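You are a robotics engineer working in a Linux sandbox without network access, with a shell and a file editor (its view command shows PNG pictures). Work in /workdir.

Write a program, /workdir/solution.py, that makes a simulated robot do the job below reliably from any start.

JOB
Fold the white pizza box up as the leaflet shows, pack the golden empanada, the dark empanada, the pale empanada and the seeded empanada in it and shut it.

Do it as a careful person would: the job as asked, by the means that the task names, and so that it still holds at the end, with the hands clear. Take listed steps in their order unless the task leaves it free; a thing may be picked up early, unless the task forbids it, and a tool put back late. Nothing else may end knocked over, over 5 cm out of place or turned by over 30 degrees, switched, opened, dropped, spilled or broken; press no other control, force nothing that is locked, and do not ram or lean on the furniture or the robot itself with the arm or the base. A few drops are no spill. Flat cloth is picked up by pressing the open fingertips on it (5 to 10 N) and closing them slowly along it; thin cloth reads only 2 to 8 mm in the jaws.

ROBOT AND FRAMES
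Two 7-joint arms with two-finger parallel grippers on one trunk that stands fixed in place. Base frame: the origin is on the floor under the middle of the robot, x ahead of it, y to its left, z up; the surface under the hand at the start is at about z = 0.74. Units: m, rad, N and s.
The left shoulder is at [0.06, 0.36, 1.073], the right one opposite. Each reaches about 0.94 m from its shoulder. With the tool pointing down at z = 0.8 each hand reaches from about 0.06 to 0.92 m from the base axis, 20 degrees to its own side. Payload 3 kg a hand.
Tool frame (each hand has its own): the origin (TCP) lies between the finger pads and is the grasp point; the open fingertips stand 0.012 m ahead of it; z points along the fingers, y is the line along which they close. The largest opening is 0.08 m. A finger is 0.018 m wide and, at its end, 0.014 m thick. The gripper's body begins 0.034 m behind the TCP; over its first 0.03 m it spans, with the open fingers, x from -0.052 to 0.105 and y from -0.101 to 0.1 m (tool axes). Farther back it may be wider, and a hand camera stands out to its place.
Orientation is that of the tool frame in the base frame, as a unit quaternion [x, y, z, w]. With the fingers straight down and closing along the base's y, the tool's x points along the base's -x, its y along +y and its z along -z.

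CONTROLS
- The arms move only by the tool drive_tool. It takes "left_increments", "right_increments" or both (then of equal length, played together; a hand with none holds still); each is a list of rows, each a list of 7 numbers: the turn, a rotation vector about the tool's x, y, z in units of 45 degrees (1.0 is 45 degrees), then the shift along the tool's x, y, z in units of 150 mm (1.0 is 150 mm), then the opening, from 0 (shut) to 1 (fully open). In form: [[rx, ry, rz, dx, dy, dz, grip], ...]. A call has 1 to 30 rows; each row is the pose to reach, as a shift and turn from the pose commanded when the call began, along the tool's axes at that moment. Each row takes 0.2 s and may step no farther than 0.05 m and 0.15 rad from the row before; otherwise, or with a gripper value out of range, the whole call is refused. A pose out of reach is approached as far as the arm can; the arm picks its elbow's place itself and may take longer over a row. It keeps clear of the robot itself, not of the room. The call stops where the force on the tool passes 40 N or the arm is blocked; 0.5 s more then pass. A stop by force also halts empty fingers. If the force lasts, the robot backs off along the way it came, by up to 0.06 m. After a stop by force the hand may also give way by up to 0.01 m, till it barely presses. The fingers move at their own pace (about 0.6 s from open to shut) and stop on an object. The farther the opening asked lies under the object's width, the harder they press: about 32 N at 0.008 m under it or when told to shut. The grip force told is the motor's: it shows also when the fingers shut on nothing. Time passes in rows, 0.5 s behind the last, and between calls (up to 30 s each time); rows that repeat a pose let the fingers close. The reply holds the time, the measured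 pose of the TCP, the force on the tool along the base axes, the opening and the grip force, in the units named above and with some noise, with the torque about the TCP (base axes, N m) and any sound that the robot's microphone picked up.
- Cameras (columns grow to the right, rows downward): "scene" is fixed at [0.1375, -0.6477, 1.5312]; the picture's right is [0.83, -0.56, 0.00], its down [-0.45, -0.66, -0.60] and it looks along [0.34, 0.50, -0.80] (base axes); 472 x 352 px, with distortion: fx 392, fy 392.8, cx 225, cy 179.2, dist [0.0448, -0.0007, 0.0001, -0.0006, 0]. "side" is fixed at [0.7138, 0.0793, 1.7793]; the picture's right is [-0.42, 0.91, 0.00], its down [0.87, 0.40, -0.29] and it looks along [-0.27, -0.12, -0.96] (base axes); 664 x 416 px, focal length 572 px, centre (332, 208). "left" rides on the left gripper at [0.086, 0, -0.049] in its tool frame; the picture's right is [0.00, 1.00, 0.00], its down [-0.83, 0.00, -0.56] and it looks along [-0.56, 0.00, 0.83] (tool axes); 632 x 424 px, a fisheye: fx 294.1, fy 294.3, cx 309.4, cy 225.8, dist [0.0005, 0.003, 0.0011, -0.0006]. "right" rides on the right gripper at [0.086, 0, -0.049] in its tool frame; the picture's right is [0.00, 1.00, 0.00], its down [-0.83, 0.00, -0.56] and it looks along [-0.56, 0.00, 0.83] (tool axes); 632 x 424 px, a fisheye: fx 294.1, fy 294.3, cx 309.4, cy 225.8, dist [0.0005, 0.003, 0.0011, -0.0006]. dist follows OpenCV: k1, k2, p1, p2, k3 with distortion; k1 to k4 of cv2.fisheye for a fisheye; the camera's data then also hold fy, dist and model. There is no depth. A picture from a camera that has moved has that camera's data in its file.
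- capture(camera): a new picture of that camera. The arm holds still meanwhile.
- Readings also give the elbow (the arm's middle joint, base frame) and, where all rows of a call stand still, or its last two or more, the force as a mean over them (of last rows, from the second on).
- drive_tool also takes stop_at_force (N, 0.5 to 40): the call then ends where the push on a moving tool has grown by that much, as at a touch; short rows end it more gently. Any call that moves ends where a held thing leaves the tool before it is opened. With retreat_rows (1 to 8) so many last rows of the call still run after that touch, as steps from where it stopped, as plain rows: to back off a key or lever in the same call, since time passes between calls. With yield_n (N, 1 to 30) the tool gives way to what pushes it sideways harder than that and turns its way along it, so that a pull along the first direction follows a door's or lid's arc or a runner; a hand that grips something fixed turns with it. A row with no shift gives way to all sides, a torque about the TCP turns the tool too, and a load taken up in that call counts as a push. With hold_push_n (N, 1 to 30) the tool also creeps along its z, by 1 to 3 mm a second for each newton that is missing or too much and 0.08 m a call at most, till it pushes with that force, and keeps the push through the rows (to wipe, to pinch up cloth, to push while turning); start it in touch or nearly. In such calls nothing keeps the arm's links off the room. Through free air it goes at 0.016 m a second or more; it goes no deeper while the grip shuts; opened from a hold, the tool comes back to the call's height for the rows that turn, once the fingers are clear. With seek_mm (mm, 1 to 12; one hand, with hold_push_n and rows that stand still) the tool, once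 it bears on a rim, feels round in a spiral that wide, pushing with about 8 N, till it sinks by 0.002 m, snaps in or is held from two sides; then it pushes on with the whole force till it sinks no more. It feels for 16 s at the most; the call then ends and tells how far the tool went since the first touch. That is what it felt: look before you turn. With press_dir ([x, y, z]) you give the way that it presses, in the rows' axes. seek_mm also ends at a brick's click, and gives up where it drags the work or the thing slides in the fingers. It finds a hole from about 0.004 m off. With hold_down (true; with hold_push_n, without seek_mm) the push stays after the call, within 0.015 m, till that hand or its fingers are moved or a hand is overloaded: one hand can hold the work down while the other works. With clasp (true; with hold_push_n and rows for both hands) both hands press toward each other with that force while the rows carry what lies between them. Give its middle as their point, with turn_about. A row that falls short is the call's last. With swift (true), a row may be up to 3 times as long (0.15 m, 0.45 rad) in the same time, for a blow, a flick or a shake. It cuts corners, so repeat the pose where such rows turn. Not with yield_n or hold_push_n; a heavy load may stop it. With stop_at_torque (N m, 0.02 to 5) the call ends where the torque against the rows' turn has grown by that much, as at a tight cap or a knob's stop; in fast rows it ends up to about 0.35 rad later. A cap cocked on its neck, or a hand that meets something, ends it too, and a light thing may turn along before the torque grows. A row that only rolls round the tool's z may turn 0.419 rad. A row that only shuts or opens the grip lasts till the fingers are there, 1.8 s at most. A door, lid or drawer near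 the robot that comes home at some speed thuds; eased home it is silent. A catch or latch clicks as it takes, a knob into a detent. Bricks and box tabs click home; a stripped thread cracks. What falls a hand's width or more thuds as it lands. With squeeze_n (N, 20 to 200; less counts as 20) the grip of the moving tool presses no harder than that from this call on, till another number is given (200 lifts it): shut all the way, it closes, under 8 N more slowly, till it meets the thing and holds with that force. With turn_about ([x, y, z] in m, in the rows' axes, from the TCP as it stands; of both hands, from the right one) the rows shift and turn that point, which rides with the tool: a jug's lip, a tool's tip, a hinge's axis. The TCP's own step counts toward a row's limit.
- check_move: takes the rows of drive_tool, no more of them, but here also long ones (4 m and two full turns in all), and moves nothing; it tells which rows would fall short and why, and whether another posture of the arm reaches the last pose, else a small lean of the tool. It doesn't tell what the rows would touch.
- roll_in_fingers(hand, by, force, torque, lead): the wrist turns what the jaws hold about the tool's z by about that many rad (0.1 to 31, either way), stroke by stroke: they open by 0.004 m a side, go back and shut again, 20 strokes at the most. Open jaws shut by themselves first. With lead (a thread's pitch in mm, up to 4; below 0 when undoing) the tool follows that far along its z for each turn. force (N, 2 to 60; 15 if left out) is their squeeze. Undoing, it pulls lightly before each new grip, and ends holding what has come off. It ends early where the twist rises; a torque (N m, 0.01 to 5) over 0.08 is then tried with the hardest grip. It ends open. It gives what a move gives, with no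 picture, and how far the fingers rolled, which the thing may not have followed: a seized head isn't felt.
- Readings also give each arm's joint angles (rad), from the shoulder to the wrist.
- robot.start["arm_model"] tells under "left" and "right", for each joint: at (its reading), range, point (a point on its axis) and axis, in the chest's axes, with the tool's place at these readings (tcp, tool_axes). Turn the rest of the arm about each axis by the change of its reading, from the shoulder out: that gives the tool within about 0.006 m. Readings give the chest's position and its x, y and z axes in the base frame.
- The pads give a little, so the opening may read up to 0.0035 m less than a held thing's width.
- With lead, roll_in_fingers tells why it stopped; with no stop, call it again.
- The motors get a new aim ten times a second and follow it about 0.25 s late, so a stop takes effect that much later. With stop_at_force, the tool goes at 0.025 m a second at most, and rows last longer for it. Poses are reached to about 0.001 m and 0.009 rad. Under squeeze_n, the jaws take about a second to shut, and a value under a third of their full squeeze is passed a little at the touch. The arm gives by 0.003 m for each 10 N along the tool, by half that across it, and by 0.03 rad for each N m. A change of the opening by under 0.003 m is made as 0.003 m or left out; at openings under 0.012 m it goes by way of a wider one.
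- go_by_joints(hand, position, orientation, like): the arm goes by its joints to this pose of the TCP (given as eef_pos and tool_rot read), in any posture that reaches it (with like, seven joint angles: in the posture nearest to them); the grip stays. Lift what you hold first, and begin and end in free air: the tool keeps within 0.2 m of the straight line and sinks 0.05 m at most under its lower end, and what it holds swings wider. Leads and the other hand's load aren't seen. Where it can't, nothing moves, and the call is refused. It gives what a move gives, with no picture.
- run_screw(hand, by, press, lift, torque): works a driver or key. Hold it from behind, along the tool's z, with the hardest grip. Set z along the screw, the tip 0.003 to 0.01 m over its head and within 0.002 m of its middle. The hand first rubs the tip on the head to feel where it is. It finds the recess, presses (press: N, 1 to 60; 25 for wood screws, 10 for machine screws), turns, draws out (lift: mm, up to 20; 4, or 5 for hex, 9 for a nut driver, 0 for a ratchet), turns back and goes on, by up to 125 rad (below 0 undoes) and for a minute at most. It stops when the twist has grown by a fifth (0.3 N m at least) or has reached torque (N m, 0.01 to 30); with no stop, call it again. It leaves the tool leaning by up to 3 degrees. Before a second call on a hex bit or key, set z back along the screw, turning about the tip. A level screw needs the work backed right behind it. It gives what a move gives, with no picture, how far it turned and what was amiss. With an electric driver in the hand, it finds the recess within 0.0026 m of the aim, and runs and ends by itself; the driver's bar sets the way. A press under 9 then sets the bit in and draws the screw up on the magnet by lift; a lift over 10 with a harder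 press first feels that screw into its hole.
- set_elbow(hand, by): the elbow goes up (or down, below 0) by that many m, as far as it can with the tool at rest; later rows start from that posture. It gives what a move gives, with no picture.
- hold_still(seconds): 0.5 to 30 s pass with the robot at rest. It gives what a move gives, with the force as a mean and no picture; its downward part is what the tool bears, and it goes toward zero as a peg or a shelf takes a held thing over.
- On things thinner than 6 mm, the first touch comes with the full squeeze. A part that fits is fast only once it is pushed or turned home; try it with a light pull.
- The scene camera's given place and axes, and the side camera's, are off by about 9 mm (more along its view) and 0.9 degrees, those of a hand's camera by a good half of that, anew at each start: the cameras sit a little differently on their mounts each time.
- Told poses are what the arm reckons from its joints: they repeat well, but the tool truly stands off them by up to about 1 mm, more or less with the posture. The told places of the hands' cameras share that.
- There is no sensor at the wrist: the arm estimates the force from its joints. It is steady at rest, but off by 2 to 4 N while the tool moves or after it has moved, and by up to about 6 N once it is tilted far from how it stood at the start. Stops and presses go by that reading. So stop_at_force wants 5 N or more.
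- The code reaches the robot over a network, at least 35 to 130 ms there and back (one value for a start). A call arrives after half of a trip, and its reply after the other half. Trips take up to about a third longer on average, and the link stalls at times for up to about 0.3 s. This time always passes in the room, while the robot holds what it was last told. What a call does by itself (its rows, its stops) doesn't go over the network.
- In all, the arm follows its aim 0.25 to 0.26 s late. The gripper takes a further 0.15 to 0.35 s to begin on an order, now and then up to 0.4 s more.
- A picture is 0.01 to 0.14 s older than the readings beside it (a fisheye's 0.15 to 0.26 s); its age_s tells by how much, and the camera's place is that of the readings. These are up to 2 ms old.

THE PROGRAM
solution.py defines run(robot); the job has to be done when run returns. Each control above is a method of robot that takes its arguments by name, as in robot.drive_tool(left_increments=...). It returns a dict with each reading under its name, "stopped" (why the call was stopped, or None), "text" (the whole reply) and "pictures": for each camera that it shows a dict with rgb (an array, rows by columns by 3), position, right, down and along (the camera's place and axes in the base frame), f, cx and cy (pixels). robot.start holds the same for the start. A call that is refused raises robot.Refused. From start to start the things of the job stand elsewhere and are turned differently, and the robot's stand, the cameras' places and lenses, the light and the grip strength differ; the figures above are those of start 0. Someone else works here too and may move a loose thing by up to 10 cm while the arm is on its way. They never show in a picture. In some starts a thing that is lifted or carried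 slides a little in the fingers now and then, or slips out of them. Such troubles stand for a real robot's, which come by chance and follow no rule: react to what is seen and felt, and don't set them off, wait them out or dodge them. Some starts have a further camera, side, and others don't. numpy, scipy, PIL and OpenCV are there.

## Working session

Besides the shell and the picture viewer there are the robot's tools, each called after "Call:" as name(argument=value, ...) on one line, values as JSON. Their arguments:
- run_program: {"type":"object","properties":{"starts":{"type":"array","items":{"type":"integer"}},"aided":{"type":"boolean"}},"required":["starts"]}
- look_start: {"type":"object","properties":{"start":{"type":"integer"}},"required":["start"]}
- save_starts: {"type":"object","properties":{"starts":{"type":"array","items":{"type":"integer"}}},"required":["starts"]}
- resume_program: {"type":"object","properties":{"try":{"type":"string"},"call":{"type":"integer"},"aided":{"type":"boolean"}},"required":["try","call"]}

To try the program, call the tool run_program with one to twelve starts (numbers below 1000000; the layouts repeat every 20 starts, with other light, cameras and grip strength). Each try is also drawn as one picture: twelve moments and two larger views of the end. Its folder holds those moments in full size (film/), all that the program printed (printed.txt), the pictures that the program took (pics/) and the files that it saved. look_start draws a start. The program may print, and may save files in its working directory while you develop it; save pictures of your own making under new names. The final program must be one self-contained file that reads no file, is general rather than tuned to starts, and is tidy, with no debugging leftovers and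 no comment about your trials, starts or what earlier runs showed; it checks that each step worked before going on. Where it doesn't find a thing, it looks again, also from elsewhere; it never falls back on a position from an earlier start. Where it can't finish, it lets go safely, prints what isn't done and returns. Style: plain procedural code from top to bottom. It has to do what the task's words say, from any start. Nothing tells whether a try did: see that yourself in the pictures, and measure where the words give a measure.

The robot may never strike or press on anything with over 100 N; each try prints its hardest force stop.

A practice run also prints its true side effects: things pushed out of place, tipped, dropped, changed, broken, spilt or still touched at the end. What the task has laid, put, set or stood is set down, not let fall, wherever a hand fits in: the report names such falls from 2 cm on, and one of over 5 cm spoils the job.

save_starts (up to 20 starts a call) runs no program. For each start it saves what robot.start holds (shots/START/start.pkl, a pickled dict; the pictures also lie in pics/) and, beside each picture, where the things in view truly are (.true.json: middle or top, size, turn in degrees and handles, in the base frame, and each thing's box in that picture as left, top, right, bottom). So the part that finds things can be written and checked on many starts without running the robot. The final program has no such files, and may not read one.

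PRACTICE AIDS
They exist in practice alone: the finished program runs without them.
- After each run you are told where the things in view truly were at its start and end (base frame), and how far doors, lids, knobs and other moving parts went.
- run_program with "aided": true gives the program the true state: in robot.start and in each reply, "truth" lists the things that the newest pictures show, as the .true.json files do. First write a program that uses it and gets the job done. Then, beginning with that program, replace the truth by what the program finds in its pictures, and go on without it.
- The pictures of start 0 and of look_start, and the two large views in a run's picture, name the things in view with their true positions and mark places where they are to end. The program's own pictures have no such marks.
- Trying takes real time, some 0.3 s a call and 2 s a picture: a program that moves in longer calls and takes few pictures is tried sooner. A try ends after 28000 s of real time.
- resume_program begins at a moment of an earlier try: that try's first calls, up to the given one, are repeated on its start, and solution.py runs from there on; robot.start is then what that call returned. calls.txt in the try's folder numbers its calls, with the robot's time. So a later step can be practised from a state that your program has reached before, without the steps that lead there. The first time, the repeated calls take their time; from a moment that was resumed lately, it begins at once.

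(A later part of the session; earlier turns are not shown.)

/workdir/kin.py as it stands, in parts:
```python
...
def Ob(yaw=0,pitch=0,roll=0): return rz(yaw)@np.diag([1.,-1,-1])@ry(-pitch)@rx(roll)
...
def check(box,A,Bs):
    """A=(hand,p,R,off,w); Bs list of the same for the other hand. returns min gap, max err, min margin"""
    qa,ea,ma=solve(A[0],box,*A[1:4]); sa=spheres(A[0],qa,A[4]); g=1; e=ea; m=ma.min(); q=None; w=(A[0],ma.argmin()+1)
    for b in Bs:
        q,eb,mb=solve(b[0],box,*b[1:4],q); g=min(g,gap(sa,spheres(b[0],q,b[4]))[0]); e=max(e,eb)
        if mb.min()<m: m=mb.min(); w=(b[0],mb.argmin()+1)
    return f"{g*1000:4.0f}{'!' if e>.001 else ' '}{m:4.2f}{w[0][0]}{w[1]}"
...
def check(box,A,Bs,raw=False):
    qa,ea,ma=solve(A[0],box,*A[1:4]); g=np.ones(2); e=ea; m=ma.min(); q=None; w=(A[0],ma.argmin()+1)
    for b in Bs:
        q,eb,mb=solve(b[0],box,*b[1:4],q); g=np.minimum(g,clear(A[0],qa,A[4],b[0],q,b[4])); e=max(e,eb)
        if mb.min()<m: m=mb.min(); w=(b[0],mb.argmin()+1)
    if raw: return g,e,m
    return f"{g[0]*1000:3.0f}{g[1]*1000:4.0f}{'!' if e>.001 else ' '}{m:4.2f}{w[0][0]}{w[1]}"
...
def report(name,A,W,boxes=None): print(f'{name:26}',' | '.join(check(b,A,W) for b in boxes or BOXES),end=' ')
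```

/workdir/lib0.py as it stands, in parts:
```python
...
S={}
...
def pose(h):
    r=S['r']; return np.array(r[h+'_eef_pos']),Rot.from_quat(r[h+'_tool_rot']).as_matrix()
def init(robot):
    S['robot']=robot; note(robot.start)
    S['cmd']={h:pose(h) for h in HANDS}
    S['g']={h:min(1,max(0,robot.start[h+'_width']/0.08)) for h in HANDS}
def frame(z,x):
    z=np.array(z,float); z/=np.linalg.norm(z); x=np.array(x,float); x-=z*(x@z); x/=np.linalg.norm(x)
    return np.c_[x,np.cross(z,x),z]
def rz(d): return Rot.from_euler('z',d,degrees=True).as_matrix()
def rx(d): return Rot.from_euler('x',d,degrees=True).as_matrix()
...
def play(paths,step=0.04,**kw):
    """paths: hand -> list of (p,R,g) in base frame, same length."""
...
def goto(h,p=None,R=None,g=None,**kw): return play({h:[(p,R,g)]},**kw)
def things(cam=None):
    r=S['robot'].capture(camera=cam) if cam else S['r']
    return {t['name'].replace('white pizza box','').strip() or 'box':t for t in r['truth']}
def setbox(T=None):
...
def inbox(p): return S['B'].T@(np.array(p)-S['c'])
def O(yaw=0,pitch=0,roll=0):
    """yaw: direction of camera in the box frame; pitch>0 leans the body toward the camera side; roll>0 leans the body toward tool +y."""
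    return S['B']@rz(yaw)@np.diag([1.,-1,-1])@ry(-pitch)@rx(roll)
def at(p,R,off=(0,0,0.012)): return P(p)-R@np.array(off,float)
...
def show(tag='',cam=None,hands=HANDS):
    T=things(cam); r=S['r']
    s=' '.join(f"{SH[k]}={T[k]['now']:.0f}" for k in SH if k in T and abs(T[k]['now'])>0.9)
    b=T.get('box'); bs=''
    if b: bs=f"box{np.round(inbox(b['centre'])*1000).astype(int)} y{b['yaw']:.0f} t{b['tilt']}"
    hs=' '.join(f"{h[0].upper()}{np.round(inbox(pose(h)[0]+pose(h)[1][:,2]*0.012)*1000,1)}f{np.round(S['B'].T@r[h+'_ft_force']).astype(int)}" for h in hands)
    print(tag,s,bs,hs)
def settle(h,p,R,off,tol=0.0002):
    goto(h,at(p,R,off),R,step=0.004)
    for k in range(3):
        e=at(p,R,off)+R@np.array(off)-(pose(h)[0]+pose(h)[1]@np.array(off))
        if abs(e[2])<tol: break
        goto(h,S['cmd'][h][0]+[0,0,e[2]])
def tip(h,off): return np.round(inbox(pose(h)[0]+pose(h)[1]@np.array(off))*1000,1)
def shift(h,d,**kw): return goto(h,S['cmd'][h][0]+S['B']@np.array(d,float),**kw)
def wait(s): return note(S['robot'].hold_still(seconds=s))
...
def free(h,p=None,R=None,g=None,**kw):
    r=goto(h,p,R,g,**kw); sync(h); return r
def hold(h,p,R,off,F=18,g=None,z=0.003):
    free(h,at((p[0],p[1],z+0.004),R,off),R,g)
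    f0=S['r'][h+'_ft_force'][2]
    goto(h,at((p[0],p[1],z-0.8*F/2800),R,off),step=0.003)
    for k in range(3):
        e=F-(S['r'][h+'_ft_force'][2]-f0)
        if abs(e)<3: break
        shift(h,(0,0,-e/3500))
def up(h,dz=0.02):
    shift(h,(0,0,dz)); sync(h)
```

Call:
run_program(starts=[18], aided=true)

```text
start 18: the program ran to its end; ended at 78 s after 42 calls; force stops 1, the hardest at 40 N; side effects: none; picture: runs/023_start18/film.png
truly, at the start (base frame, m): white pizza box middle [0.542, -0.082, 0.741], turned 177.0 degrees; golden empanada middle [0.73, 0.349, 0.767], turned -169.0 degrees; white pizza box inside top [0.542, -0.084, 0.743], turned 177.0 degrees; dark empanada middle [0.708, 0.426, 0.767], turned -162.0 degrees; pale empanada middle [0.613, 0.318, 0.767], turned -160.0 degrees; seeded empanada middle [0.594, 0.396, 0.767], turned -167.0 degrees; serving board middle [0.661, 0.375, 0.747], turned 105.0 degrees; white pizza box left side middle [0.669, -0.088, 0.741], turned to 0.0 degrees (shut 90.0, open 0.0); white pizza box back wall middle [0.537, -0.199, 0.741], turned to -0.0 degrees (shut 90.0, open 0.0); white pizza box left back ear middle [0.663, -0.205, 0.741], turned to 0.0 degrees (shut 90.0, open 0.0); white pizza box front wall middle [0.548, 0.035, 0.741], turned to -0.0 degrees (shut 90.0, open 0.0); white pizza box left front ear middle [0.675, 0.029, 0.741], turned to -0.0 degrees (shut 90.0, open 0.0); white pizza box wall top middle [0.549, 0.064, 0.741], turned to -0.0 degrees (shut 90.0, open 0.0); white pizza box right side middle [0.415, -0.076, 0.741], turned to 0.0 degrees (shut 90.0, open 0.0); white pizza box right back ear middle [0.41, -0.192, 0.741], turned to 0.0 degrees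 (shut 90.0, open 0.0); white pizza box inner wall middle [0.551, 0.092, 0.741], turned to -0.0 degrees (shut 90.0, open 0.0)
truly, at the end (base frame, m): white pizza box middle [0.523, -0.083, 0.742], turned 178.0 degrees; golden empanada middle [0.73, 0.349, 0.767], turned -169.0 degrees; white pizza box inside top [0.523, -0.085, 0.743], turned 178.0 degrees; dark empanada middle [0.708, 0.426, 0.767], turned -162.0 degrees; pale empanada middle [0.613, 0.318, 0.767], turned -160.0 degrees; seeded empanada middle [0.594, 0.396, 0.767], turned -167.0 degrees; white pizza box wall top middle [0.528, 0.063, 0.742], turned to -0.0 degrees (shut 90.0, open 0.0); white pizza box front wall middle [0.527, 0.034, 0.742], turned to -0.0 degrees (shut 90.0, open 0.0); white pizza box inner wall middle [0.529, 0.091, 0.742], turned to -0.0 degrees (shut 90.0, open 0.0); white pizza box left side middle [0.643, -0.087, 0.759], turned to 41.5 degrees (shut 90.0, open 0.0); white pizza box left front ear middle [0.648, 0.03, 0.758], turned to 0.0 degrees (shut 90.0, open 0.0); white pizza box left back ear middle [0.639, -0.204, 0.758], turned to 0.0 degrees (shut 90.0, open 0.0); white pizza box right front ear middle [0.4, 0.039, 0.742], turned to 0.0 degrees (shut 90.0, open 0.0); white pizza box back wall middle [0.519, -0.2, 0.742], turned to 0.0 degrees (shut 90.0, open 0.0); white pizza box right side middle [0.396, -0.079, 0.742], turned to 0.1 degrees (shut 90.0, open 0.0); white pizza box left lid wing middle [0.632, -0.32, 0.742], turned to 0.0 degrees (shut 90.0, open 0.0)
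truly, parts that move: white pizza box left side turns from 90 (shut) to 0 (open) degrees: 0 at the start, 0 to 86 on the way, 41.5 at the end; white pizza box back wall turns from 90 (shut) to 0 (open) degrees: -0 at the start, -0 to -0 on the way, 0 at the end; white pizza box left back ear turns from 90 (shut) to 0 (open) degrees: 0 at the start, 0 to 0 on the way, 0 at the end; white pizza box front wall turns from 90 (shut) to 0 (open) degrees: -0 at the start, -0 to -0 on the way, -0 at the end; white pizza box left front ear turns from 90 (shut) to 0 (open) degrees: -0 at the start, -0 to -0 on the way, 0 at the end; white pizza box wall top turns from 90 (shut) to 0 (open) degrees: -0 at the start, -0 to -0 on the way, -0 at the end; white pizza box right side turns from 90 (shut) to 0 (open) degrees: 0 at the start, 0 to 0.1 on the way, 0.1 at the end; white pizza box right back ear turns from 90 (shut) to 0 (open) degrees: 0 at the start, 0 to 0 on the way, 0 at the end
hold  box[0 0 1] y177 t0 L[  25.1 -484.8  245.3]f[ 1 -1  0] R[-20.2  13.3   8.8]f[ 7  1 20]
pre  box[-4  1  1] y177 t0 L[202.  -20.1   3.4]f[ 8 -1  2]
   ! stopped in row 6 (right hand): the force on the tool passed its limit at 40 N (the readings are from after the stop); the commanded pose is now the measured one
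45  box[-5  1  1] y177 t0 L[199.5 -20.7  17.7]f[ 0 -1  0]
85  box[-5  1  1] y177 t0 L[154.6 -20.1  49.6]f[ 1 -1 -1]
holder off  box[-5  1  2] y177 t0 L[154.6 -20.1  49.5]f[0 0 0]
110  box[-5  1  2] y177 t0 L[132.  -20.4  46.2]f[ 1  0 -1]
135  box[-5  1  2] y177 t0 L[115.2 -20.2  35.3]f[ 1 -1  1]
held  box[-5  1  2] y177 t0 L[115.2 -20.2  35.5]f[ 1 -1  1]
rel  box[-5  1  2] y177 t0 
hold  box[-1  0  1] y177 t0 L[ -0.5 -16.7   6.5]f[ 4 -4 20] R[-19.4 132.6 108.5]f[ 1 -2  2]
pre LS=2 box[1 0 1] y176 t0 R[-202.6   20.6    4.7]f[-10   0   0]
45 LS=44 box[2 0 1] y176 t0 R[-188.5   20.7   38.3]f[-10   2   0]
85 LS=86 box[2 0 1] y176 t0 R[-156.5   20.3   53.6]f[-5  4  7]
holder off LS=42 box[24  2  2] y178 t0 R[-154.5   19.4   48.8]f[-1  0  0]
110 LS=42 box[24  2  2] y178 t0 R[-132.5   19.6   46.4]f[-2  3  1]
135 LS=42 box[24  2  2] y178 t0 R[-115.    19.6   34.8]f[-2  0  1]
held LS=42 box[24  2  2] y178 t0 R[-115.    19.7   34.7]f[-2  0  0]
rel LS=42 box[24  2  2] y178 t0
```

```bash
cd /workdir; cat > t1.py <<'E'
from kin import *
A=('right',(-.02,.02,.003),Ob(-90,-40),(-.009,0,.012),.048)
print('run023',check((.542,-.082,177),A,[('left',(u,-.02,z),Ob(-90,0,2),(0,.054,.012),.08) for u,z in ((.148,0),(.145,.016))]))
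A=('right',(-.04,.02,.003),Ob(-90,-40),(-.009,0,.012),.048)
print('run022',check((.542,-.082,177),A,[('left',(u,-.02,z),Ob(-90,0,2),(0,.054,.012),.08) for u,z in ((.148,0),(.145,.016))]))
for s,hw,hh,sg,xs in ((1,'left','right',-1,(.49,.54)),(-1,'right','left',1,(.37,.46))):
  for yaw in (180,165,150):
   bx=[(x,y,yaw) for y in (-.12,-.28) for x in xs]
   for hy,pw in ((0,0),(0,15),(180,15)):
    A=(hh,(-s*.05,-sg*.035,.003),Ob(hy),(0,0,.012),.08)
    R=Ob(90*sg,pw); e=R[0,1]*-s
    W=[(hw,(s*u,sg*.04,z),R,(.009,e*.054,.012),.08) for u,z in ((.156,.003),(.10,.048),(.063,.035))]
    report(f's{s} {yaw} h{hy} w{pw}',A,W,bx); print()
E
time python3 t1.py
```

```text
run023  22  60 0.69l4
run022  38  77 0.69l4
s1 180 h0 w0                14 -20 0.70l4 |  14 -21 0.78l4 |  14 -20 0.63r4 |  14 -20 0.80r4 
s1 180 h0 w15               31  13 0.53l6 |  31  10 0.59l6 |  31  -2 0.63r4 |  31  -2 0.80r4 
s1 180 h180 w15             34  33 0.53l6 |  34  28 0.59l6 |   7 -11!0.00r7 |  34  10 0.81r4 
s1 165 h0 w0                14  -4 0.57l4 |  14  -7 0.66l4 |  14 -23 0.59r4 |  14 -23 0.76r4 
s1 165 h0 w15               31  33 0.50l4 |  31  29 0.57l4 |  31   6 0.59r4 |  31   6 0.76r4 
s1 165 h180 w15             34  36 0.50l4 |  34  35 0.57l4 |  34  34 0.61r4 |  34  30 0.77r4 
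s1 150 h0 w0                14  19 0.50l4 |  14  16 0.59l4 |  14 -13 0.54r4 |  14 -13 0.71r4 
s1 150 h0 w15               31  36 0.44l4 |  31  36 0.55l4 |  31  23 0.54r4 |  31  23 0.71r4 
s1 150 h180 w15             34  36 0.44l4 | -14  -2!0.00r7 |  34  36 0.56r4 |  34  36 0.72r4 
s-1 180 h0 w0               21 -15 0.58r4 |  21 -20 0.87r4 |  21 -23 0.43r4 |  21 -23 0.73r4 
s-1 180 h0 w15              34  10 0.57r4 |  34   6 0.83r4 |  34  18 0.48r4 |  34  20 0.75r4 
s-1 180 h180 w15            13   8!0.00l7 |  31   6 0.83r4 |  18  -8!0.00l7 |  22  11!0.00l7 
s-1 165 h0 w0               21   2 0.50r4 |  21  -5 0.79r4 |  21 -22 0.39r4 |  21 -23 0.68r4 
s-1 165 h0 w15              34   4 0.47r4 |  34   5 0.73r4 |  34  18 0.43r4 |  34  14 0.68r4 
s-1 165 h180 w15            -7 -39!0.00l7 | -11 -17!0.00l7 |  17   1!0.00l7 |  13  14!0.00l7 
s-1 150 h0 w0               21  24 0.42r4 |  21  16 0.70r4 |  21 -12 0.33r4 |  21 -12 0.61r4 
s-1 150 h0 w15              34  33 0.31r4 |  34  12 0.61r4 |  34  18 0.38r4 |  34   8 0.60r4 
s-1 150 h180 w15           -14  22!0.00l7 | -12 -28!0.00l7 |  -8  -3!0.00l7 |  -7 -13!0.00l7 
real	0m5.024s
user	0m5.044s
sys	0m0.048s
```

```bash
cd /workdir; ls runs/023_start18 runs/023_start18/film; sed -n 1,16p runs/023_start18/calls.txt | cut -c1-250
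```

```text
runs/023_start18:
calls.txt
film
film.png
pics
printed.txt
solution.py

runs/023_start18/film:
00_0s.png
01_0s.png
02_6s.png
03_17s.png
04_23s.png
05_33s.png
06_40s.png
07_48s.png
08_54s.png
09_65s.png
10_76s.png
11_78s.png
1 0.1 s capture
2 3.3 s drive_tool
3 4.5 s drive_tool
4 5.9 s drive_tool
5 6.7 s drive_tool
6 10.7 s drive_tool
7 11.7 s drive_tool
8 12.5 s drive_tool
9 14.1 s drive_tool
10 15.2 s drive_tool
11 17.0 s drive_tool
12 19.2 s drive_tool
13 20.2 s drive_tool
14 21.6 s drive_tool
15 23.3 s drive_tool
16 24.9 s drive_tool
```

View /workdir/runs/023_start18/film.png

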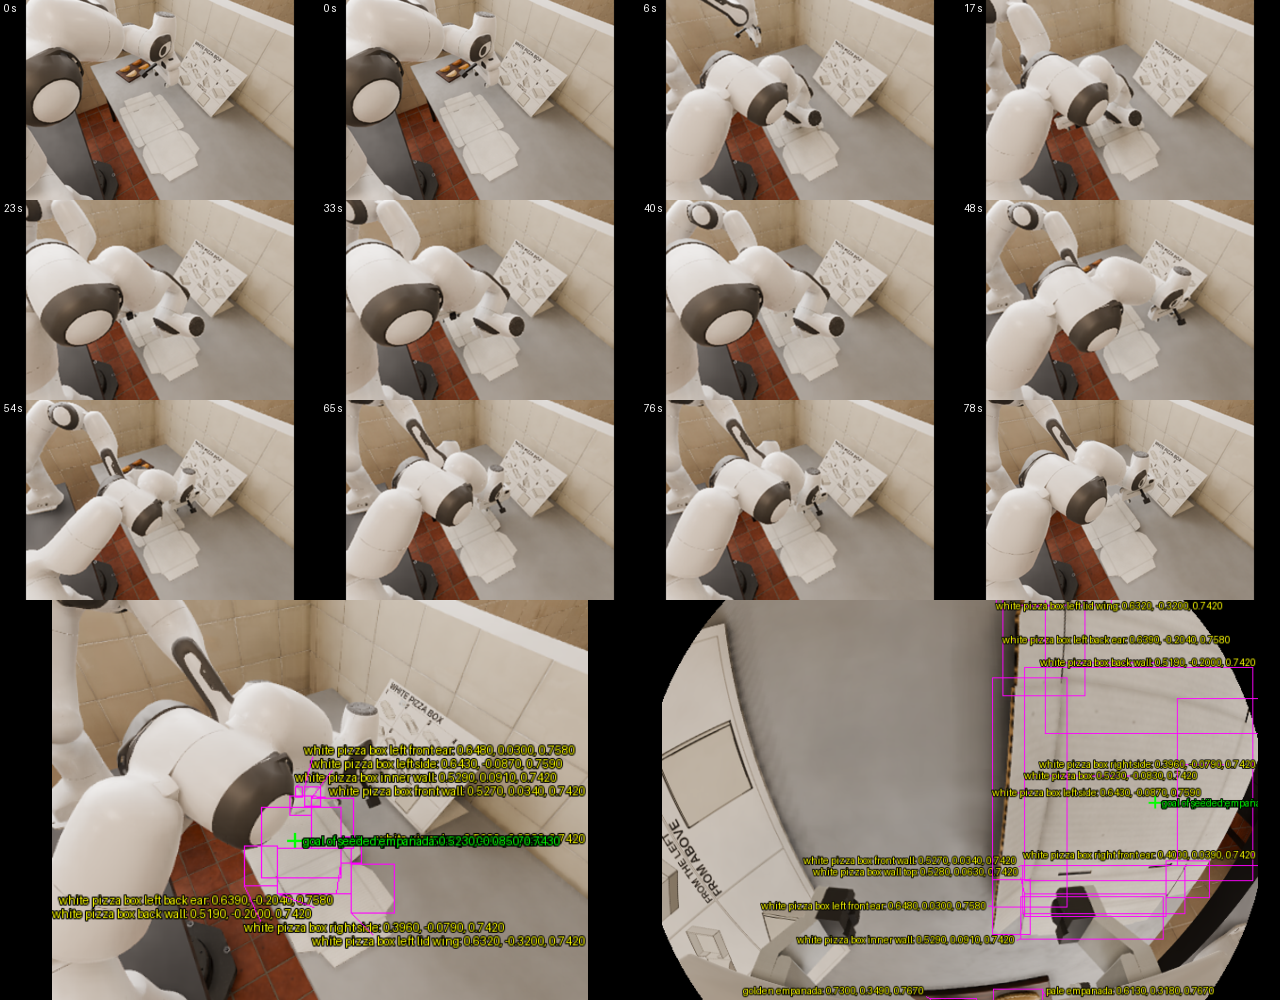

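```bash
cd /workdir; cat > exp.py <<'E'
def run(robot):
    init(robot)
    setbox(things('scene'))
    R=O(-90,0,2); off=(0,.054,.012); Z=np.array([0,0,1.]); out=np.array([1.,0,0]); L=.051; piv=np.array([.1015,-.02,.0015])
    def pt(t,d=.005,sl=0.003):
        a=np.radians(t); lead=-0.0004; r=L-d
        return piv+out*(r*np.cos(a)-lead*np.sin(a)-sl)+Z*(r*np.sin(a)+lead*np.cos(a))
    RH=O(-90,-40); oh=(-0.009,0,0.012)
    free('right',at((-0.02,0.02,0.1),RH,oh),RH,0.6)
    hold('right',(-0.02,0.02),RH,oh,20)
    p0=pt(0,-0.004,0)
    free('left',at((0.2,-0.02,0.1),R),R,1)
    free('left',at(p0+Z*0.03,R,off),R); free('left',at(p0+Z*0.003,R,off),R)
    settle('left',p0,R,off); print(tip('left',off)); show()
    dz=S['cmd']['left'][0]-at(p0,R,off); dz[:2]=0; print(dz)
    for t in (0,2,4,6,8,12,16,20,25,30):
        goto('left',at(pt(t),R,off)+dz,step=0.004); print(tip('left',off),things()['right side']['now'],np.round(S['r']['right_torque'],1),np.round(S['r']['right_elbow'],3),end=' '); show(str(t))
E
cat lib0.py exp.py > solution.py
```

```text
(no output)
```

Call:
run_program(starts=[18], aided=true)

```text
start 18: the program ran to its end; ended at 25 s after 22 calls; force stops 0; side effects: empanada box is still touched; picture: runs/024_start18/film.png
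truly, at the start (base frame, m): white pizza box middle [0.542, -0.082, 0.741], turned 177.0 degrees; golden empanada middle [0.73, 0.349, 0.767], turned -169.0 degrees; white pizza box inside top [0.542, -0.084, 0.743], turned 177.0 degrees; dark empanada middle [0.708, 0.426, 0.767], turned -162.0 degrees; pale empanada middle [0.613, 0.318, 0.767], turned -160.0 degrees; seeded empanada middle [0.594, 0.396, 0.767], turned -167.0 degrees; serving board middle [0.661, 0.375, 0.747], turned 105.0 degrees; white pizza box left side middle [0.669, -0.088, 0.741], turned to 0.0 degrees (shut 90.0, open 0.0); white pizza box back wall middle [0.537, -0.199, 0.741], turned to -0.0 degrees (shut 90.0, open 0.0); white pizza box left back ear middle [0.663, -0.205, 0.741], turned to 0.0 degrees (shut 90.0, open 0.0); white pizza box front wall middle [0.548, 0.035, 0.741], turned to -0.0 degrees (shut 90.0, open 0.0); white pizza box left front ear middle [0.675, 0.029, 0.741], turned to -0.0 degrees (shut 90.0, open 0.0); white pizza box wall top middle [0.549, 0.064, 0.741], turned to -0.0 degrees (shut 90.0, open 0.0); white pizza box right side middle [0.415, -0.076, 0.741], turned to 0.0 degrees (shut 90.0, open 0.0); white pizza box right back ear middle [0.41, -0.192, 0.741], turned to 0.0 degrees (shut 90.0, open 0.0); white pizza box inner wall middle [0.551, 0.092, 0.741], turned to -0.0 degrees (shut 90.0, open 0.0)
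truly, at the end (base frame, m): white pizza box middle [0.548, -0.083, 0.741], turned 177.0 degrees; golden empanada middle [0.73, 0.349, 0.767], turned -169.0 degrees; white pizza box inside top [0.548, -0.084, 0.743], turned 177.0 degrees; dark empanada middle [0.708, 0.426, 0.767], turned -162.0 degrees; pale empanada middle [0.613, 0.318, 0.767], turned -160.0 degrees; seeded empanada middle [0.594, 0.396, 0.767], turned -167.0 degrees; white pizza box right side middle [0.421, -0.076, 0.742], turned to 0.1 degrees (shut 90.0, open 0.0); white pizza box back wall middle [0.541, -0.2, 0.741], turned to 0.0 degrees (shut 90.0, open 0.0); white pizza box left side middle [0.675, -0.09, 0.742], turned to 0.0 degrees (shut 90.0, open 0.0); white pizza box right front ear middle [0.428, 0.042, 0.742], turned to 0.0 degrees (shut 90.0, open 0.0); white pizza box front wall middle [0.554, 0.034, 0.742], turned to 0.0 degrees (shut 90.0, open 0.0); white pizza box left back ear middle [0.668, -0.207, 0.742], turned to 0.0 degrees (shut 90.0, open 0.0); white pizza box right back ear middle [0.414, -0.192, 0.742], turned to 0.0 degrees (shut 90.0, open 0.0); white pizza box wall top middle [0.556, 0.063, 0.742], turned to -0.0 degrees (shut 90.0, open 0.0); white pizza box left front ear middle [0.681, 0.027, 0.742], turned to 0.0 degrees (shut 90.0, open 0.0); white pizza box inner wall middle [0.558, 0.091, 0.742], turned to -0.0 degrees (shut 90.0, open 0.0)
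truly, parts that move: white pizza box left side turns from 90 (shut) to 0 (open) degrees: 0 at the start, 0 to 0 on the way, 0 at the end; white pizza box back wall turns from 90 (shut) to 0 (open) degrees: -0 at the start, -0 to -0 on the way, 0 at the end; white pizza box left back ear turns from 90 (shut) to 0 (open) degrees: 0 at the start, 0 to 0 on the way, 0 at the end; white pizza box front wall turns from 90 (shut) to 0 (open) degrees: -0 at the start, -0 to -0 on the way, 0 at the end; white pizza box left front ear turns from 90 (shut) to 0 (open) degrees: -0 at the start, -0 to -0 on the way, 0 at the end; white pizza box wall top turns from 90 (shut) to 0 (open) degrees: -0 at the start, -0 to -0 on the way, -0 at the end; white pizza box right side turns from 90 (shut) to 0 (open) degrees: 0 at the start, 0 to 14.2 on the way, 0.1 at the end; white pizza box right back ear turns from 90 (shut) to 0 (open) degrees: 0 at the start, 0 to 0 on the way, 0 at the end
[157.3 -20.    0.5]
  box[-1  0  1] y177 t0 L[211.3 -20.    2.4]f[0 0 1] R[-20.6  13.2   8.8]f[ 6  1 20]
[ 0.      0.     -0.0008]
[147.7 -20.3   0.3] -0.0 [-0.3 -0.2  0.1] [ 0.306 -0.298  1.279] 0  box[-4  1  1] y177 t0 L[201.7 -20.1   2.4]f[ 7 -2  1] R[-22.7  14.    9. ]f[ 0  0 16]
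[147.8 -20.2   0.7] 0.3 [-0.3 -0.2  0.1] [ 0.306 -0.298  1.279] 2  box[-4  1  1] y177 t0 L[201.7 -20.2   2.8]f[ 7 -1 -1] R[-22.8  14.    8.9]f[ 0  0 16]
[147.5 -20.2   1.6] 1.5 [-0.3 -0.2  0.1] [ 0.306 -0.298  1.279] 4 RS=2 box[-4  1  1] y177 t0 L[201.4 -20.2   3.9]f[ 7 -2 -2] R[-22.8  14.    8.9]f[ 0  0 16]
[147.4 -20.2   3.4] 3.4 [-0.3 -0.2  0.1] [ 0.306 -0.298  1.279] 6 RS=3 box[-4  1  1] y177 t0 L[201.3 -20.2   5.7]f[ 7 -2 -2] R[-22.8  14.    8.9]f[ 0  0 16]
[147.3 -20.1   5.1] 5.3 [-0.3 -0.2  0.1] [ 0.306 -0.298  1.279] 8 RS=5 box[-5  1  1] y177 t0 L[201.2 -20.1   7.4]f[ 6 -2 -2] R[-22.9  14.    8.9]f[ 0  0 16]
[146.7 -20.4   8. ] 8.5 [-0.3 -0.2  0.1] [ 0.306 -0.298  1.279] 12 RS=8 box[-5  1  1] y177 t0 L[200.6 -20.3  10.3]f[ 6 -1 -3] R[-23.1  13.9   8.9]f[-1  0 16]
[146.2 -20.4  11. ] 11.9 [-0.3 -0.2  0.1] [ 0.306 -0.298  1.279] 16 RS=12 box[-5  1  1] y177 t0 L[200.2 -20.3  13.4]f[ 6 -1 -3] R[-23.2  13.9   8.9]f[-1 -1 16]
[145.2 -20.7  13.2] 14.2 [-0.3 -0.1 -0. ] [ 0.306 -0.298  1.278] 20 RS=14 box[-6  1  1] y177 t0 L[199.1 -20.6  15.7]f[ 6 -1 -3] R[-23.6  13.7   8.9]f[-2  0 16]
[140.7 -19.9  19.6] 0.1 [-0.3 -0.1 -0. ] [ 0.306 -0.298  1.278] 25  box[-6  1  1] y177 t0 L[194.7 -19.8  21.7]f[ 0 -1  0] R[-23.6  13.8   8.8]f[-2 -1 16]
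[139.  -20.1  23.1] 0.1 [-0.3 -0.2 -0. ] [ 0.306 -0.298  1.278] 30  box[-6  1  1] y177 t0 L[193.  -20.   25.1]f[ 0 -1 -1] R[-23.6  13.7   8.8]f[-1 -1 16]
```

```bash
cd /workdir
cat > lib1.py <<'E'
Z=np.array([0,0,1.])
def force(h): return S['B'].T@np.array(S['r'][h+'_ft_force'])
def point(h,off): return inbox(pose(h)[0]+pose(h)[1]@np.array(off))
def press(h,p,R,off,F,g=None):
    """come down on the card at p and press with F; returns the height of first touch"""
    free(h,at(np.array(p)+Z*0.03,R,off),R,g)
    free(h,at(np.array(p)+Z*0.005,R,off),R)
    f0=force(h)[2]; shift(h,(0,0,-0.005-0.7*F/2700),step=0.003)
    for k in range(4):
        e=F-(force(h)[2]-f0)
        if e<0.15*F: break
        shift(h,(0,0,-min(e/2700,0.004)))
    return point(h,off)[2]
def level(h,p,R,off):
    goto(h,at(p,R,off),R,step=0.004)
    for k in range(3):
        e=p[2]-point(h,off)[2]
        if abs(e)<0.00025: break
        shift(h,(0,0,e))
def lift(hw,hh,piv,out,L,R,final=70,g=1,N=12):
    out=np.array(out+(0,),float); piv=np.array(piv+(0,),float)
    e=np.sign(-(S['B']@out)@R[:,1]); R=R@rx((2 if g else 0)*e); off=(0,e*(0.014+0.04*g),0.012)
    top=press(hw,piv+out*(L-0.012)+Z*0.003,R,off,8,g)
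    free(hw,at(piv+out*(L-0.012)+Z*(top+0.004),R,off)); free(hw,at(piv+out*(L+0.005)+Z*(top+0.004),R,off))
    level(hw,piv+out*(L+0.005)+Z*(top-0.0016),R,off)
    f0=force(hw)@out
    play({hw:[(S['cmd'][hw][0]-S['B']@out*0.011,None,None)],hh:[(S['cmd'][hh][0]+S['B']@out*0.003,None,None)]},step=0.004)
    for k in range(4):
        f=force(hw)@out-f0
        if f>N-1.5: break
        shift(hw,-out*min(0.004,(N-f)/1200))
    c=point(hw,off); cmd=S['cmd'][hw][0]; d=(inbox(pose(hw)[0])-inbox(cmd))@out
    print('top',round(top*1000,1),'tip',tip(hw,off),'d',round(d*1000,1),'k',k,end=' '); show('pre')
    for a,b in ((0,30),(30,final)):
        play({hw:[(cmd+S['B']@((L-d)*(out*(np.cos(t)-1)+Z*np.sin(t))),None,None) for t in np.radians(np.arange(a+5,b+1,5))]}); show(str(b))
    wait(3)
    play({hw:[(cmd+S['B']@(out*((L+0.004)*np.cos(t)-L+d)+Z*(L+0.004)*np.sin(t)),None,None) for t in np.radians([final-10,final-20])]})
    up(hw,0.05); show('rel',hands=())
def push(hw,piv,out,L,R,rest,final,g=1,pad=True):
    out=np.array(out+(0,),float); piv=np.array(piv+(0.0015,),float)
    e=np.sign(-(S['B']@out)@R[:,1]); off=(0,-e*0.04*g if pad else e*(0.014+0.04*g),0.012)
    def pt(t):
        a=np.radians(t); h=0.012*np.clip((100-t)/40,0,1); r=L-0.012+h
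        return piv+out*(r*np.cos(a)+0.0015*np.sin(a))+Z*(r*np.sin(a)-0.0015*np.cos(a)-h)
    free(hw,at(pt(rest)+out*0.012+Z*0.06,R,off),R,g); free(hw,at(pt(rest)+out*0.012,R,off))
    for a,b in ((rest-10,70),(70,100),(100,final)):
        play({hw:[(at(pt(t),R,off),None,None) for t in np.linspace(a,b,5)[1:]]}); show(str(b))
    wait(8); show('held')
    play({hw:[(at(pt(t),R,off),None,None) for t in np.arange(final-10,0.6*final-20,-10)]})
    up(hw,0.06); show('rel',hands=())
def park(h):
    up(h,0.1); s=1 if h=='left' else -1
    R=rz(180)@np.diag([1.,-1,-1]); free(h,[0.45,0.3*s-0.05,0.98],R)
E
cat > exp.py <<'E'
def run(robot):
    init(robot)
    setbox(things('scene'))
    RH=O(-90,-45); oh=(-0.009,0,0.012)
    free('right',at((-0.045,0.02,0.1),RH,oh),RH,0.6)
    press('right',(-0.045,0.02,0.003),RH,oh,26)
    R=O(-90); free('left',at((0.2,-0.02,0.1),R),R,1)
    lift('left','right',(0.1015,-0.02),(1,0),0.051,R)
    up('right',0.1); setbox()
    R=O(90); free('right',at((-0.2,0.15,0.13),R),R,1)
    RH=O(-90,25); oh=(0.009,0,0.012)
    free('left',at((0.04,-0.025,0.12),RH,oh),RH,0.6)
    press('left',(0.04,-0.025,0.003),RH,oh,26)
    free('right',at((-0.2,0.02,0.1),R),R,1)
    lift('right','left',(-0.1015,0.02),(-1,0),0.051,R)
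    up('left',0.06); setbox()
    RH=O(-90,25); oh=(0.009,0,0.012)
    press('left',(0,-0.135,0.003),RH,oh,24,1)
    R=O(90,15)
    push('right',(-0.1015,0.01),(-1,0),0.051,R,38,135)
    setbox()
    push('right',(0.1015,0.01),(1,0),0.051,R,38,135)
    up('left',0.06); show()
E
cat lib0.py lib1.py exp.py > solution.py
```

```text
(no output)
```

Call:
run_program(starts=[18], aided=true)

```text
start 18: the program ran to its end; ended at 110 s after 68 calls; force stops 0; side effects: none; picture: runs/025_start18/film.png
truly, at the start (base frame, m): white pizza box middle [0.542, -0.082, 0.741], turned 177.0 degrees; golden empanada middle [0.73, 0.349, 0.767], turned -169.0 degrees; white pizza box inside top [0.542, -0.084, 0.743], turned 177.0 degrees; dark empanada middle [0.708, 0.426, 0.767], turned -162.0 degrees; pale empanada middle [0.613, 0.318, 0.767], turned -160.0 degrees; seeded empanada middle [0.594, 0.396, 0.767], turned -167.0 degrees; serving board middle [0.661, 0.375, 0.747], turned 105.0 degrees; white pizza box left side middle [0.669, -0.088, 0.741], turned to 0.0 degrees (shut 90.0, open 0.0); white pizza box back wall middle [0.537, -0.199, 0.741], turned to -0.0 degrees (shut 90.0, open 0.0); white pizza box left back ear middle [0.663, -0.205, 0.741], turned to 0.0 degrees (shut 90.0, open 0.0); white pizza box front wall middle [0.548, 0.035, 0.741], turned to -0.0 degrees (shut 90.0, open 0.0); white pizza box left front ear middle [0.675, 0.029, 0.741], turned to -0.0 degrees (shut 90.0, open 0.0); white pizza box wall top middle [0.549, 0.064, 0.741], turned to -0.0 degrees (shut 90.0, open 0.0); white pizza box right side middle [0.415, -0.076, 0.741], turned to 0.0 degrees (shut 90.0, open 0.0); white pizza box right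 back ear middle [0.41, -0.192, 0.741], turned to 0.0 degrees (shut 90.0, open 0.0); white pizza box inner wall middle [0.551, 0.092, 0.741], turned to -0.0 degrees (shut 90.0, open 0.0)
truly, at the end (base frame, m): white pizza box middle [0.546, -0.084, 0.742], turned 177.0 degrees; golden empanada middle [0.73, 0.349, 0.767], turned -169.0 degrees; white pizza box inside top [0.546, -0.085, 0.743], turned 177.0 degrees; dark empanada middle [0.708, 0.426, 0.767], turned -162.0 degrees; pale empanada middle [0.613, 0.318, 0.767], turned -160.0 degrees; seeded empanada middle [0.594, 0.396, 0.767], turned -167.0 degrees; white pizza box wall top middle [0.554, 0.062, 0.742], turned to 0.3 degrees (shut 90.0, open 0.0); white pizza box front wall middle [0.552, 0.034, 0.742], turned to -0.0 degrees (shut 90.0, open 0.0); white pizza box inner wall middle [0.555, 0.091, 0.742], turned to -0.0 degrees (shut 90.0, open 0.0); white pizza box right side middle [0.44, -0.078, 0.767], turned to 79.2 degrees (shut 90.0, open 0.0); white pizza box right front ear middle [0.446, 0.04, 0.767], turned to -0.5 degrees (shut 90.0, open 0.0); white pizza box left front ear middle [0.659, 0.028, 0.766], turned to 0.0 degrees (shut 90.0, open 0.0); white pizza box right back ear middle [0.433, -0.194, 0.767], turned to -0.4 degrees (shut 90.0, open 0.0); white pizza box back wall middle [0.539, -0.201, 0.742], turned to -0.0 degrees (shut 90.0, open 0.0); white pizza box left side middle [0.652, -0.089, 0.767], turned to 78.4 degrees (shut 90.0, open 0.0); white pizza box left back ear middle [0.646, -0.206, 0.766], turned to 0.0 degrees (shut 90.0, open 0.0)
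truly, parts that move: white pizza box left side turns from 90 (shut) to 0 (open) degrees: 0 at the start, 0 to 133.4 on the way, 78.4 at the end; white pizza box back wall turns from 90 (shut) to 0 (open) degrees: -0 at the start, -0 to -0 on the way, -0 at the end; white pizza box left back ear turns from 90 (shut) to 0 (open) degrees: 0 at the start, 0 to 0 on the way, 0 at the end; white pizza box front wall turns from 90 (shut) to 0 (open) degrees: -0 at the start, -0 to -0 on the way, -0 at the end; white pizza box left front ear turns from 90 (shut) to 0 (open) degrees: -0 at the start, -0 to -0 on the way, 0 at the end; white pizza box wall top turns from 90 (shut) to 0 (open) degrees: -0 at the start, -0 to 0.3 on the way, 0.3 at the end; white pizza box right side turns from 90 (shut) to 0 (open) degrees: 0 at the start, 0 to 134.5 on the way, 79.2 at the end; white pizza box right back ear turns from 90 (shut) to 0 (open) degrees: 0 at the start, -0.4 to 0 on the way, -0.4 at the end
top 2.7 tip [150.1 -19.8   0.9] d 6.1 k 1 pre  box[-1  0  1] y177 t0 L[204.1 -19.9   3. ]f[13 -2  3] R[-46.1  13.7   9.6]f[-5 -2 22]
30 RS=23 box[-3  0  1] y177 t0 L[197.4 -20.4  23.5]f[12 -3 -1] R[-46.6  14.4   9.5]f[-5  0 23]
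70 RS=68 box[-3  1  1] y177 t0 L[170.4 -19.9  48.7]f[ 9 -5 10] R[-46.7  14.4   9.5]f[-5  1 23]
rel RS=36 box[-3  1  1] y177 t0 
top 2.8 tip [-150.9   20.9    2.7] d 4.2 k 0 pre LS=2 RS=36 box[0 0 1] y177 t0 L[ 38.9 -17.2   6.6]f[11 -8 26] R[-204.8   21.1    5.3]f[-12   0  -2]
30 LS=30 RS=36 box[0 1 1] y177 t0 L[ 39.2 -17.    6.3]f[11 -7 25] R[-197.9   21.7   28.3]f[-12   2  -3]
70 LS=70 RS=36 box[0 1 1] y177 t0 L[ 39.2 -17.    6.3]f[11 -7 25] R[-172.6   21.8   50.7]f[-9  1  6]
rel LS=38 RS=36 box[-2  1  1] y177 t0 
70 LS=70 RS=36 box[-1  0  1] y177 t0 L[  -0.5 -127.4    6.5]f[ 7 -4 23] R[-79.8  10.3  38.1]f[-4  1  0]
100 LS=97 RS=36 box[0 0 1] y177 t0 L[  -0.5 -127.3    6.5]f[ 7 -3 23] R[-57.   10.7  41.5]f[-6 -1  3]
135 LS=132 RS=36 box[0 0 1] y177 t0 L[  -0.5 -127.2    6.5]f[ 7 -3 23] R[-36.3  10.7  32.9]f[-5  1  3]
held LS=133 RS=36 box[0 0 1] y176 t0 L[  -0.6 -127.2    6.5]f[ 7 -3 23] R[-35.6  10.5  32.4]f[-5  1  3]
rel LS=78 RS=36 box[0 0 2] y176 t0 
70 LS=78 RS=68 box[-2  0  1] y177 t0 L[  -1.4 -127.6    6.5]f[ 4 -3 22] R[80.8  9.7 36.9]f[6 1 1]
100 LS=78 RS=96 box[-2  0  1] y177 t0 L[  -1.5 -127.6    6.5]f[ 4 -2 22] R[57.8  9.8 40.1]f[ 7 -1  2]
135 LS=78 RS=134 box[-2  0  1] y177 t0 L[  -1.6 -127.6    6.5]f[ 3 -2 21] R[35.6  9.6 30.5]f[ 3 -2  6]
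held LS=78 RS=134 box[-2  0  1] y177 t0 L[  -1.6 -127.6    6.5]f[ 3 -2 21] R[35.5  9.7 30.5]f[ 2 -2  5]
rel LS=78 RS=79 box[-2  0  2] y177 t0 
 LS=78 RS=79 box[-2  0  2] y177 t0 L[  -0.  -128.6   56.8]f[-1 -1  0] R[83.5  9.9 94.2]f[ 0 -1  0]
```

```bash
cd /workdir
cat >> lib1.py <<'E'
def ear(hw,s,t,R,final,r=0.038):
    hinge=np.array([s*0.109,t*0.088,0.03]); u=np.array([0,t,0.]); v=np.array([-s,0,0.]); Rb=S['B'].T@R
    def pt(a,gap=0):
        a=np.radians(a); d=u*np.cos(a)+v*np.sin(a); n=v*np.cos(a)-u*np.sin(a)
        return hinge+d*r-n*(0.0015+gap+0.009*abs(n@Rb[:,0])+0.015*abs(n@Rb[:,1]))
    free(hw,at(pt(0,0.008)+Z*0.06,R),R,0); free(hw,at(pt(0,0.008),R))
    for a,b in ((-10,90),(90,final)):
        play({hw:[(at(pt(x),R),None,None) for x in np.linspace(a,b,8)[1:]]}); show(str(b),hands=(hw,))
    wait(8)
    play({hw:[(at(pt(x),R),None,None) for x in np.arange(final-12,0.6*final-20,-12)]})
    up(hw,0.06); show('rel',hands=())
E
cat > exp.py <<'E'
def run(robot):
    init(robot)
    setbox(things('side'))
    up('right',0.05); up('left',0.05)
    RH=O(-90,-40); oh=(-0.009,0,0.012)
    free('right',at((0,0.2,0.15),RH,oh),RH,1)
    press('right',(0,0.135,0.003),RH,oh,20)
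    R=O(0)
    ear('left',1,-1,R,140); ear('left',-1,-1,R,140)
    RH=O(-90,25); oh=(0.009,0,0.012)
    free('left',at((0,-0.135,0.1),RH,oh),RH,1)
    up('right',0.1)
    press('left',(0,-0.135,0.003),RH,oh,20,1); setbox()
    free('right',at((0,0.15,0.12),R),R,0)
    ear('right',1,1,R,148); ear('right',-1,1,R,148)
    up('left',0.08); show(cam='right')
E
cat lib0.py lib1.py exp.py > solution.py
```

```text
(no output)
```

Call:
resume_program(try="025_start18", call=68, aided=true)

```text
start 18: the program ran to its end; ended at 208 s after 45 calls; force stops 2, the hardest at 50 N; side effects: none; picture: runs/026_start18/film.png
truly, at the start (base frame, m): white pizza box middle [0.542, -0.082, 0.741], turned 177.0 degrees; golden empanada middle [0.73, 0.349, 0.767], turned -169.0 degrees; white pizza box inside top [0.542, -0.084, 0.743], turned 177.0 degrees; dark empanada middle [0.708, 0.426, 0.767], turned -162.0 degrees; pale empanada middle [0.613, 0.318, 0.767], turned -160.0 degrees; seeded empanada middle [0.594, 0.396, 0.767], turned -167.0 degrees; serving board middle [0.661, 0.375, 0.747], turned 105.0 degrees; white pizza box left side middle [0.669, -0.088, 0.741], turned to 0.0 degrees (shut 90.0, open 0.0); white pizza box back wall middle [0.537, -0.199, 0.741], turned to -0.0 degrees (shut 90.0, open 0.0); white pizza box left back ear middle [0.663, -0.205, 0.741], turned to 0.0 degrees (shut 90.0, open 0.0); white pizza box front wall middle [0.548, 0.035, 0.741], turned to -0.0 degrees (shut 90.0, open 0.0); white pizza box left front ear middle [0.675, 0.029, 0.741], turned to -0.0 degrees (shut 90.0, open 0.0); white pizza box wall top middle [0.549, 0.064, 0.741], turned to -0.0 degrees (shut 90.0, open 0.0); white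 pizza box right side middle [0.415, -0.076, 0.741], turned to 0.0 degrees (shut 90.0, open 0.0); white pizza box right back ear middle [0.41, -0.192, 0.741], turned to 0.0 degrees (shut 90.0, open 0.0); white pizza box inner wall middle [0.551, 0.092, 0.741], turned to -0.0 degrees (shut 90.0, open 0.0)
truly, at the end (base frame, m): white pizza box middle [0.567, -0.099, 0.742], turned 178.0 degrees; golden empanada middle [0.73, 0.349, 0.767], turned -169.0 degrees; white pizza box inside top [0.566, -0.1, 0.743], turned 178.0 degrees; dark empanada middle [0.708, 0.426, 0.767], turned -162.0 degrees; pale empanada middle [0.613, 0.318, 0.767], turned -160.0 degrees; seeded empanada middle [0.594, 0.396, 0.767], turned -167.0 degrees; white pizza box left back ear middle [0.668, -0.219, 0.767], turned to 0.5 degrees (shut 90.0, open 0.0); white pizza box wall top middle [0.571, 0.048, 0.742], turned to 0.5 degrees (shut 90.0, open 0.0); white pizza box inner wall middle [0.572, 0.076, 0.742], turned to 0.6 degrees (shut 90.0, open 0.0); white pizza box front wall middle [0.57, 0.019, 0.742], turned to -1.2 degrees (shut 90.0, open 0.0); white pizza box right front ear middle [0.474, 0.016, 0.773], turned to 36.3 degrees (shut 90.0, open 0.0); white pizza box back wall middle [0.563, -0.216, 0.741], turned to 0.3 degrees (shut 90.0, open 0.0); white pizza box left front ear middle [0.676, 0.015, 0.768], turned to -1.0 degrees (shut 90.0, open 0.0); white pizza box left lid wing middle [0.676, -0.335, 0.742], turned to 0.1 degrees (shut 90.0, open 0.0); white pizza box lid middle [0.559, -0.328, 0.741], turned to -0.0 degrees (shut 90.0, open 0.0); white pizza box left side middle [0.672, -0.102, 0.767], turned to 81.1 degrees (shut 90.0, open 0.0)
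truly, parts that move: white pizza box left side turns from 90 (shut) to 0 (open) degrees: 0 at the start, 0 to 137 on the way, 81.1 at the end; white pizza box back wall turns from 90 (shut) to 0 (open) degrees: -0 at the start, -0 to 1.9 on the way, 0.3 at the end; white pizza box left back ear turns from 90 (shut) to 0 (open) degrees: 0 at the start, -1.2 to 0.5 on the way, 0.5 at the end; white pizza box front wall turns from 90 (shut) to 0 (open) degrees: -0 at the start, -8.5 to 0.1 on the way, -1.2 at the end; white pizza box left front ear turns from 90 (shut) to 0 (open) degrees: -0 at the start, -4.2 to -0 on the way, -1 at the end; white pizza box wall top turns from 90 (shut) to 0 (open) degrees: -0 at the start, -0.2 to 4.2 on the way, 0.5 at the end; white pizza box right side turns from 90 (shut) to 0 (open) degrees: 0 at the start, 0 to 134.5 on the way, 71.4 at the end; white pizza box right back ear turns from 90 (shut) to 0 (open) degrees: 0 at the start, -1.4 to 159 on the way, 94.2 at the end
90 RS=101 RF=42 F=-8 T=4 I=2 Bk=2 box[-12  12   5] y174 t2 L[  70.4 -112.5   32.7]f[  5 -21   8]
   ! stopped in row 5 (right hand): the force on the tool passed its limit at 40 N (the readings are from after the stop); the commanded pose is now the measured one
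140 RS=87 RF=49 T=1 I=1 box[-23  30   2] y172 t0 L[ 64.5 -94.6  33.5]f[ 1 -1  0]
rel RS=79 RF=36 RB=-1 T=1 I=1 box[-22  33   2] y173 t0 
90 RS=79 RF=36 RB=-1 T=1 I=1 box[-23  33   1] y173 t0 L[ -70.8 -105.3   28.9]f[-1 -1  0]
140 LS=78 RF=36 RB=-1 T=1 I=1 box[-23  33   1] y173 t0 L[-70.6 -70.9  29. ]f[ 0 -1  0]
rel RS=79 RB=-1 T=1 I=1 box[-23  33   2] y173 t0 
90 RS=92 RF=36 RB=82 box[-9 -4  2] y175 t0 R[ 70.8 105.4  32. ]f[2 4 6]
148 RS=73 RF=36 RB=159 box[-10  -8   2] y176 t0 R[74.3 64.9 30.8]f[-3  2  2]
rel RS=71 RF=36 RB=94 box[-10  -7   2] y176 t0 
   ! stopped in row 2 (right hand): the force on the tool passed its limit at 50 N (the readings are from after the stop); the commanded pose is now the measured one
90 LS=78 RF=36 LB=-1 F=-4 I=2 Bk=1 box[-9 -8  3] y176 t1 R[-129.1  127.3   46.7]f[-2  3  9]
148 LS=137 LF=-4 RF=70 box[ 10 -57   1] y-177 t0 R[-76.8  65.3  34. ]f[ 2  4 18]
rel LS=81 LF=-1 RF=36 F=-1 box[  2 -18   2] y178 t0 
 LS=81 LF=-1 RF=36 F=-1 box[  2 -18   2] y178 t0 L[  30.4 -160.6   85.5]f[ 0 -1  0] R[-75.9 114.   85.6]f[ 0  0 -2]
```

```bash
cd /workdir
python3 - <<'E'
s=open('lib1.py').read(); s=s[:s.index('def ear(')]
s+='''def ear(hw,s,t,flip,final,r=0.04,wall=84):
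    a=np.array([s*np.cos(np.radians(wall)),0,np.sin(np.radians(wall))]); hinge=np.array([s*0.1015,t*0.088,0.0015])+a*0.027; d=np.array([0,t,0.])
    def ps(x,dz=0):
        Q=Rot.from_rotvec(a*s*t*np.radians(x)).as_matrix(); R=S['B']@Q@frame(-a,d*flip)
        return at(hinge+Q@d*r+Z*dz,R),R,None
    free(hw,*ps(0,0.05)[:2],0.5); free(hw,*ps(0)[:2]); goto(hw,g=0.005/0.08); show('grip',hands=(hw,)); print(S['r'][hw+'_width'])
    for a0,b in ((0,90),(90,final)):
        play({hw:[ps(x) for x in np.linspace(a0,b,13)[1:]]}); show(str(b),hands=(hw,))
    wait(8)
    play({hw:[ps(x) for x in np.linspace(final,0.6*final-5,8)[1:]]}); goto(hw,g=0.25)
    up(hw,0.06); show('rel',hands=())
'''
open('lib1.py','w').write(s)
E
cat > exp.py <<'E'
def run(robot):
    init(robot)
    setbox(things('side'))
    up('right',0.05); up('left',0.05)
    RH=O(-90,-40); oh=(-0.009,0,0.012)
    free('right',at((0,0.2,0.15),RH,oh),RH,1)
    press('right',(0,0.135,0.003),RH,oh,20); setbox()
    ear('left',1,-1,1,145); free('left',R=O(-150)); setbox(); ear('left',-1,-1,1,145)
    RH=O(-90,25); oh=(0.009,0,0.012)
    free('left',at((0,-0.135,0.1),RH,oh),RH,1)
    up('right',0.1)
    press('left',(0,-0.135,0.003),RH,oh,20,1); setbox()
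    ear('right',1,1,-1,153); setbox(); ear('right',-1,1,1,153)
    up('left',0.08); show(cam='right')
E
cat lib0.py lib1.py exp.py > solution.py
```

```text
(no output)
```

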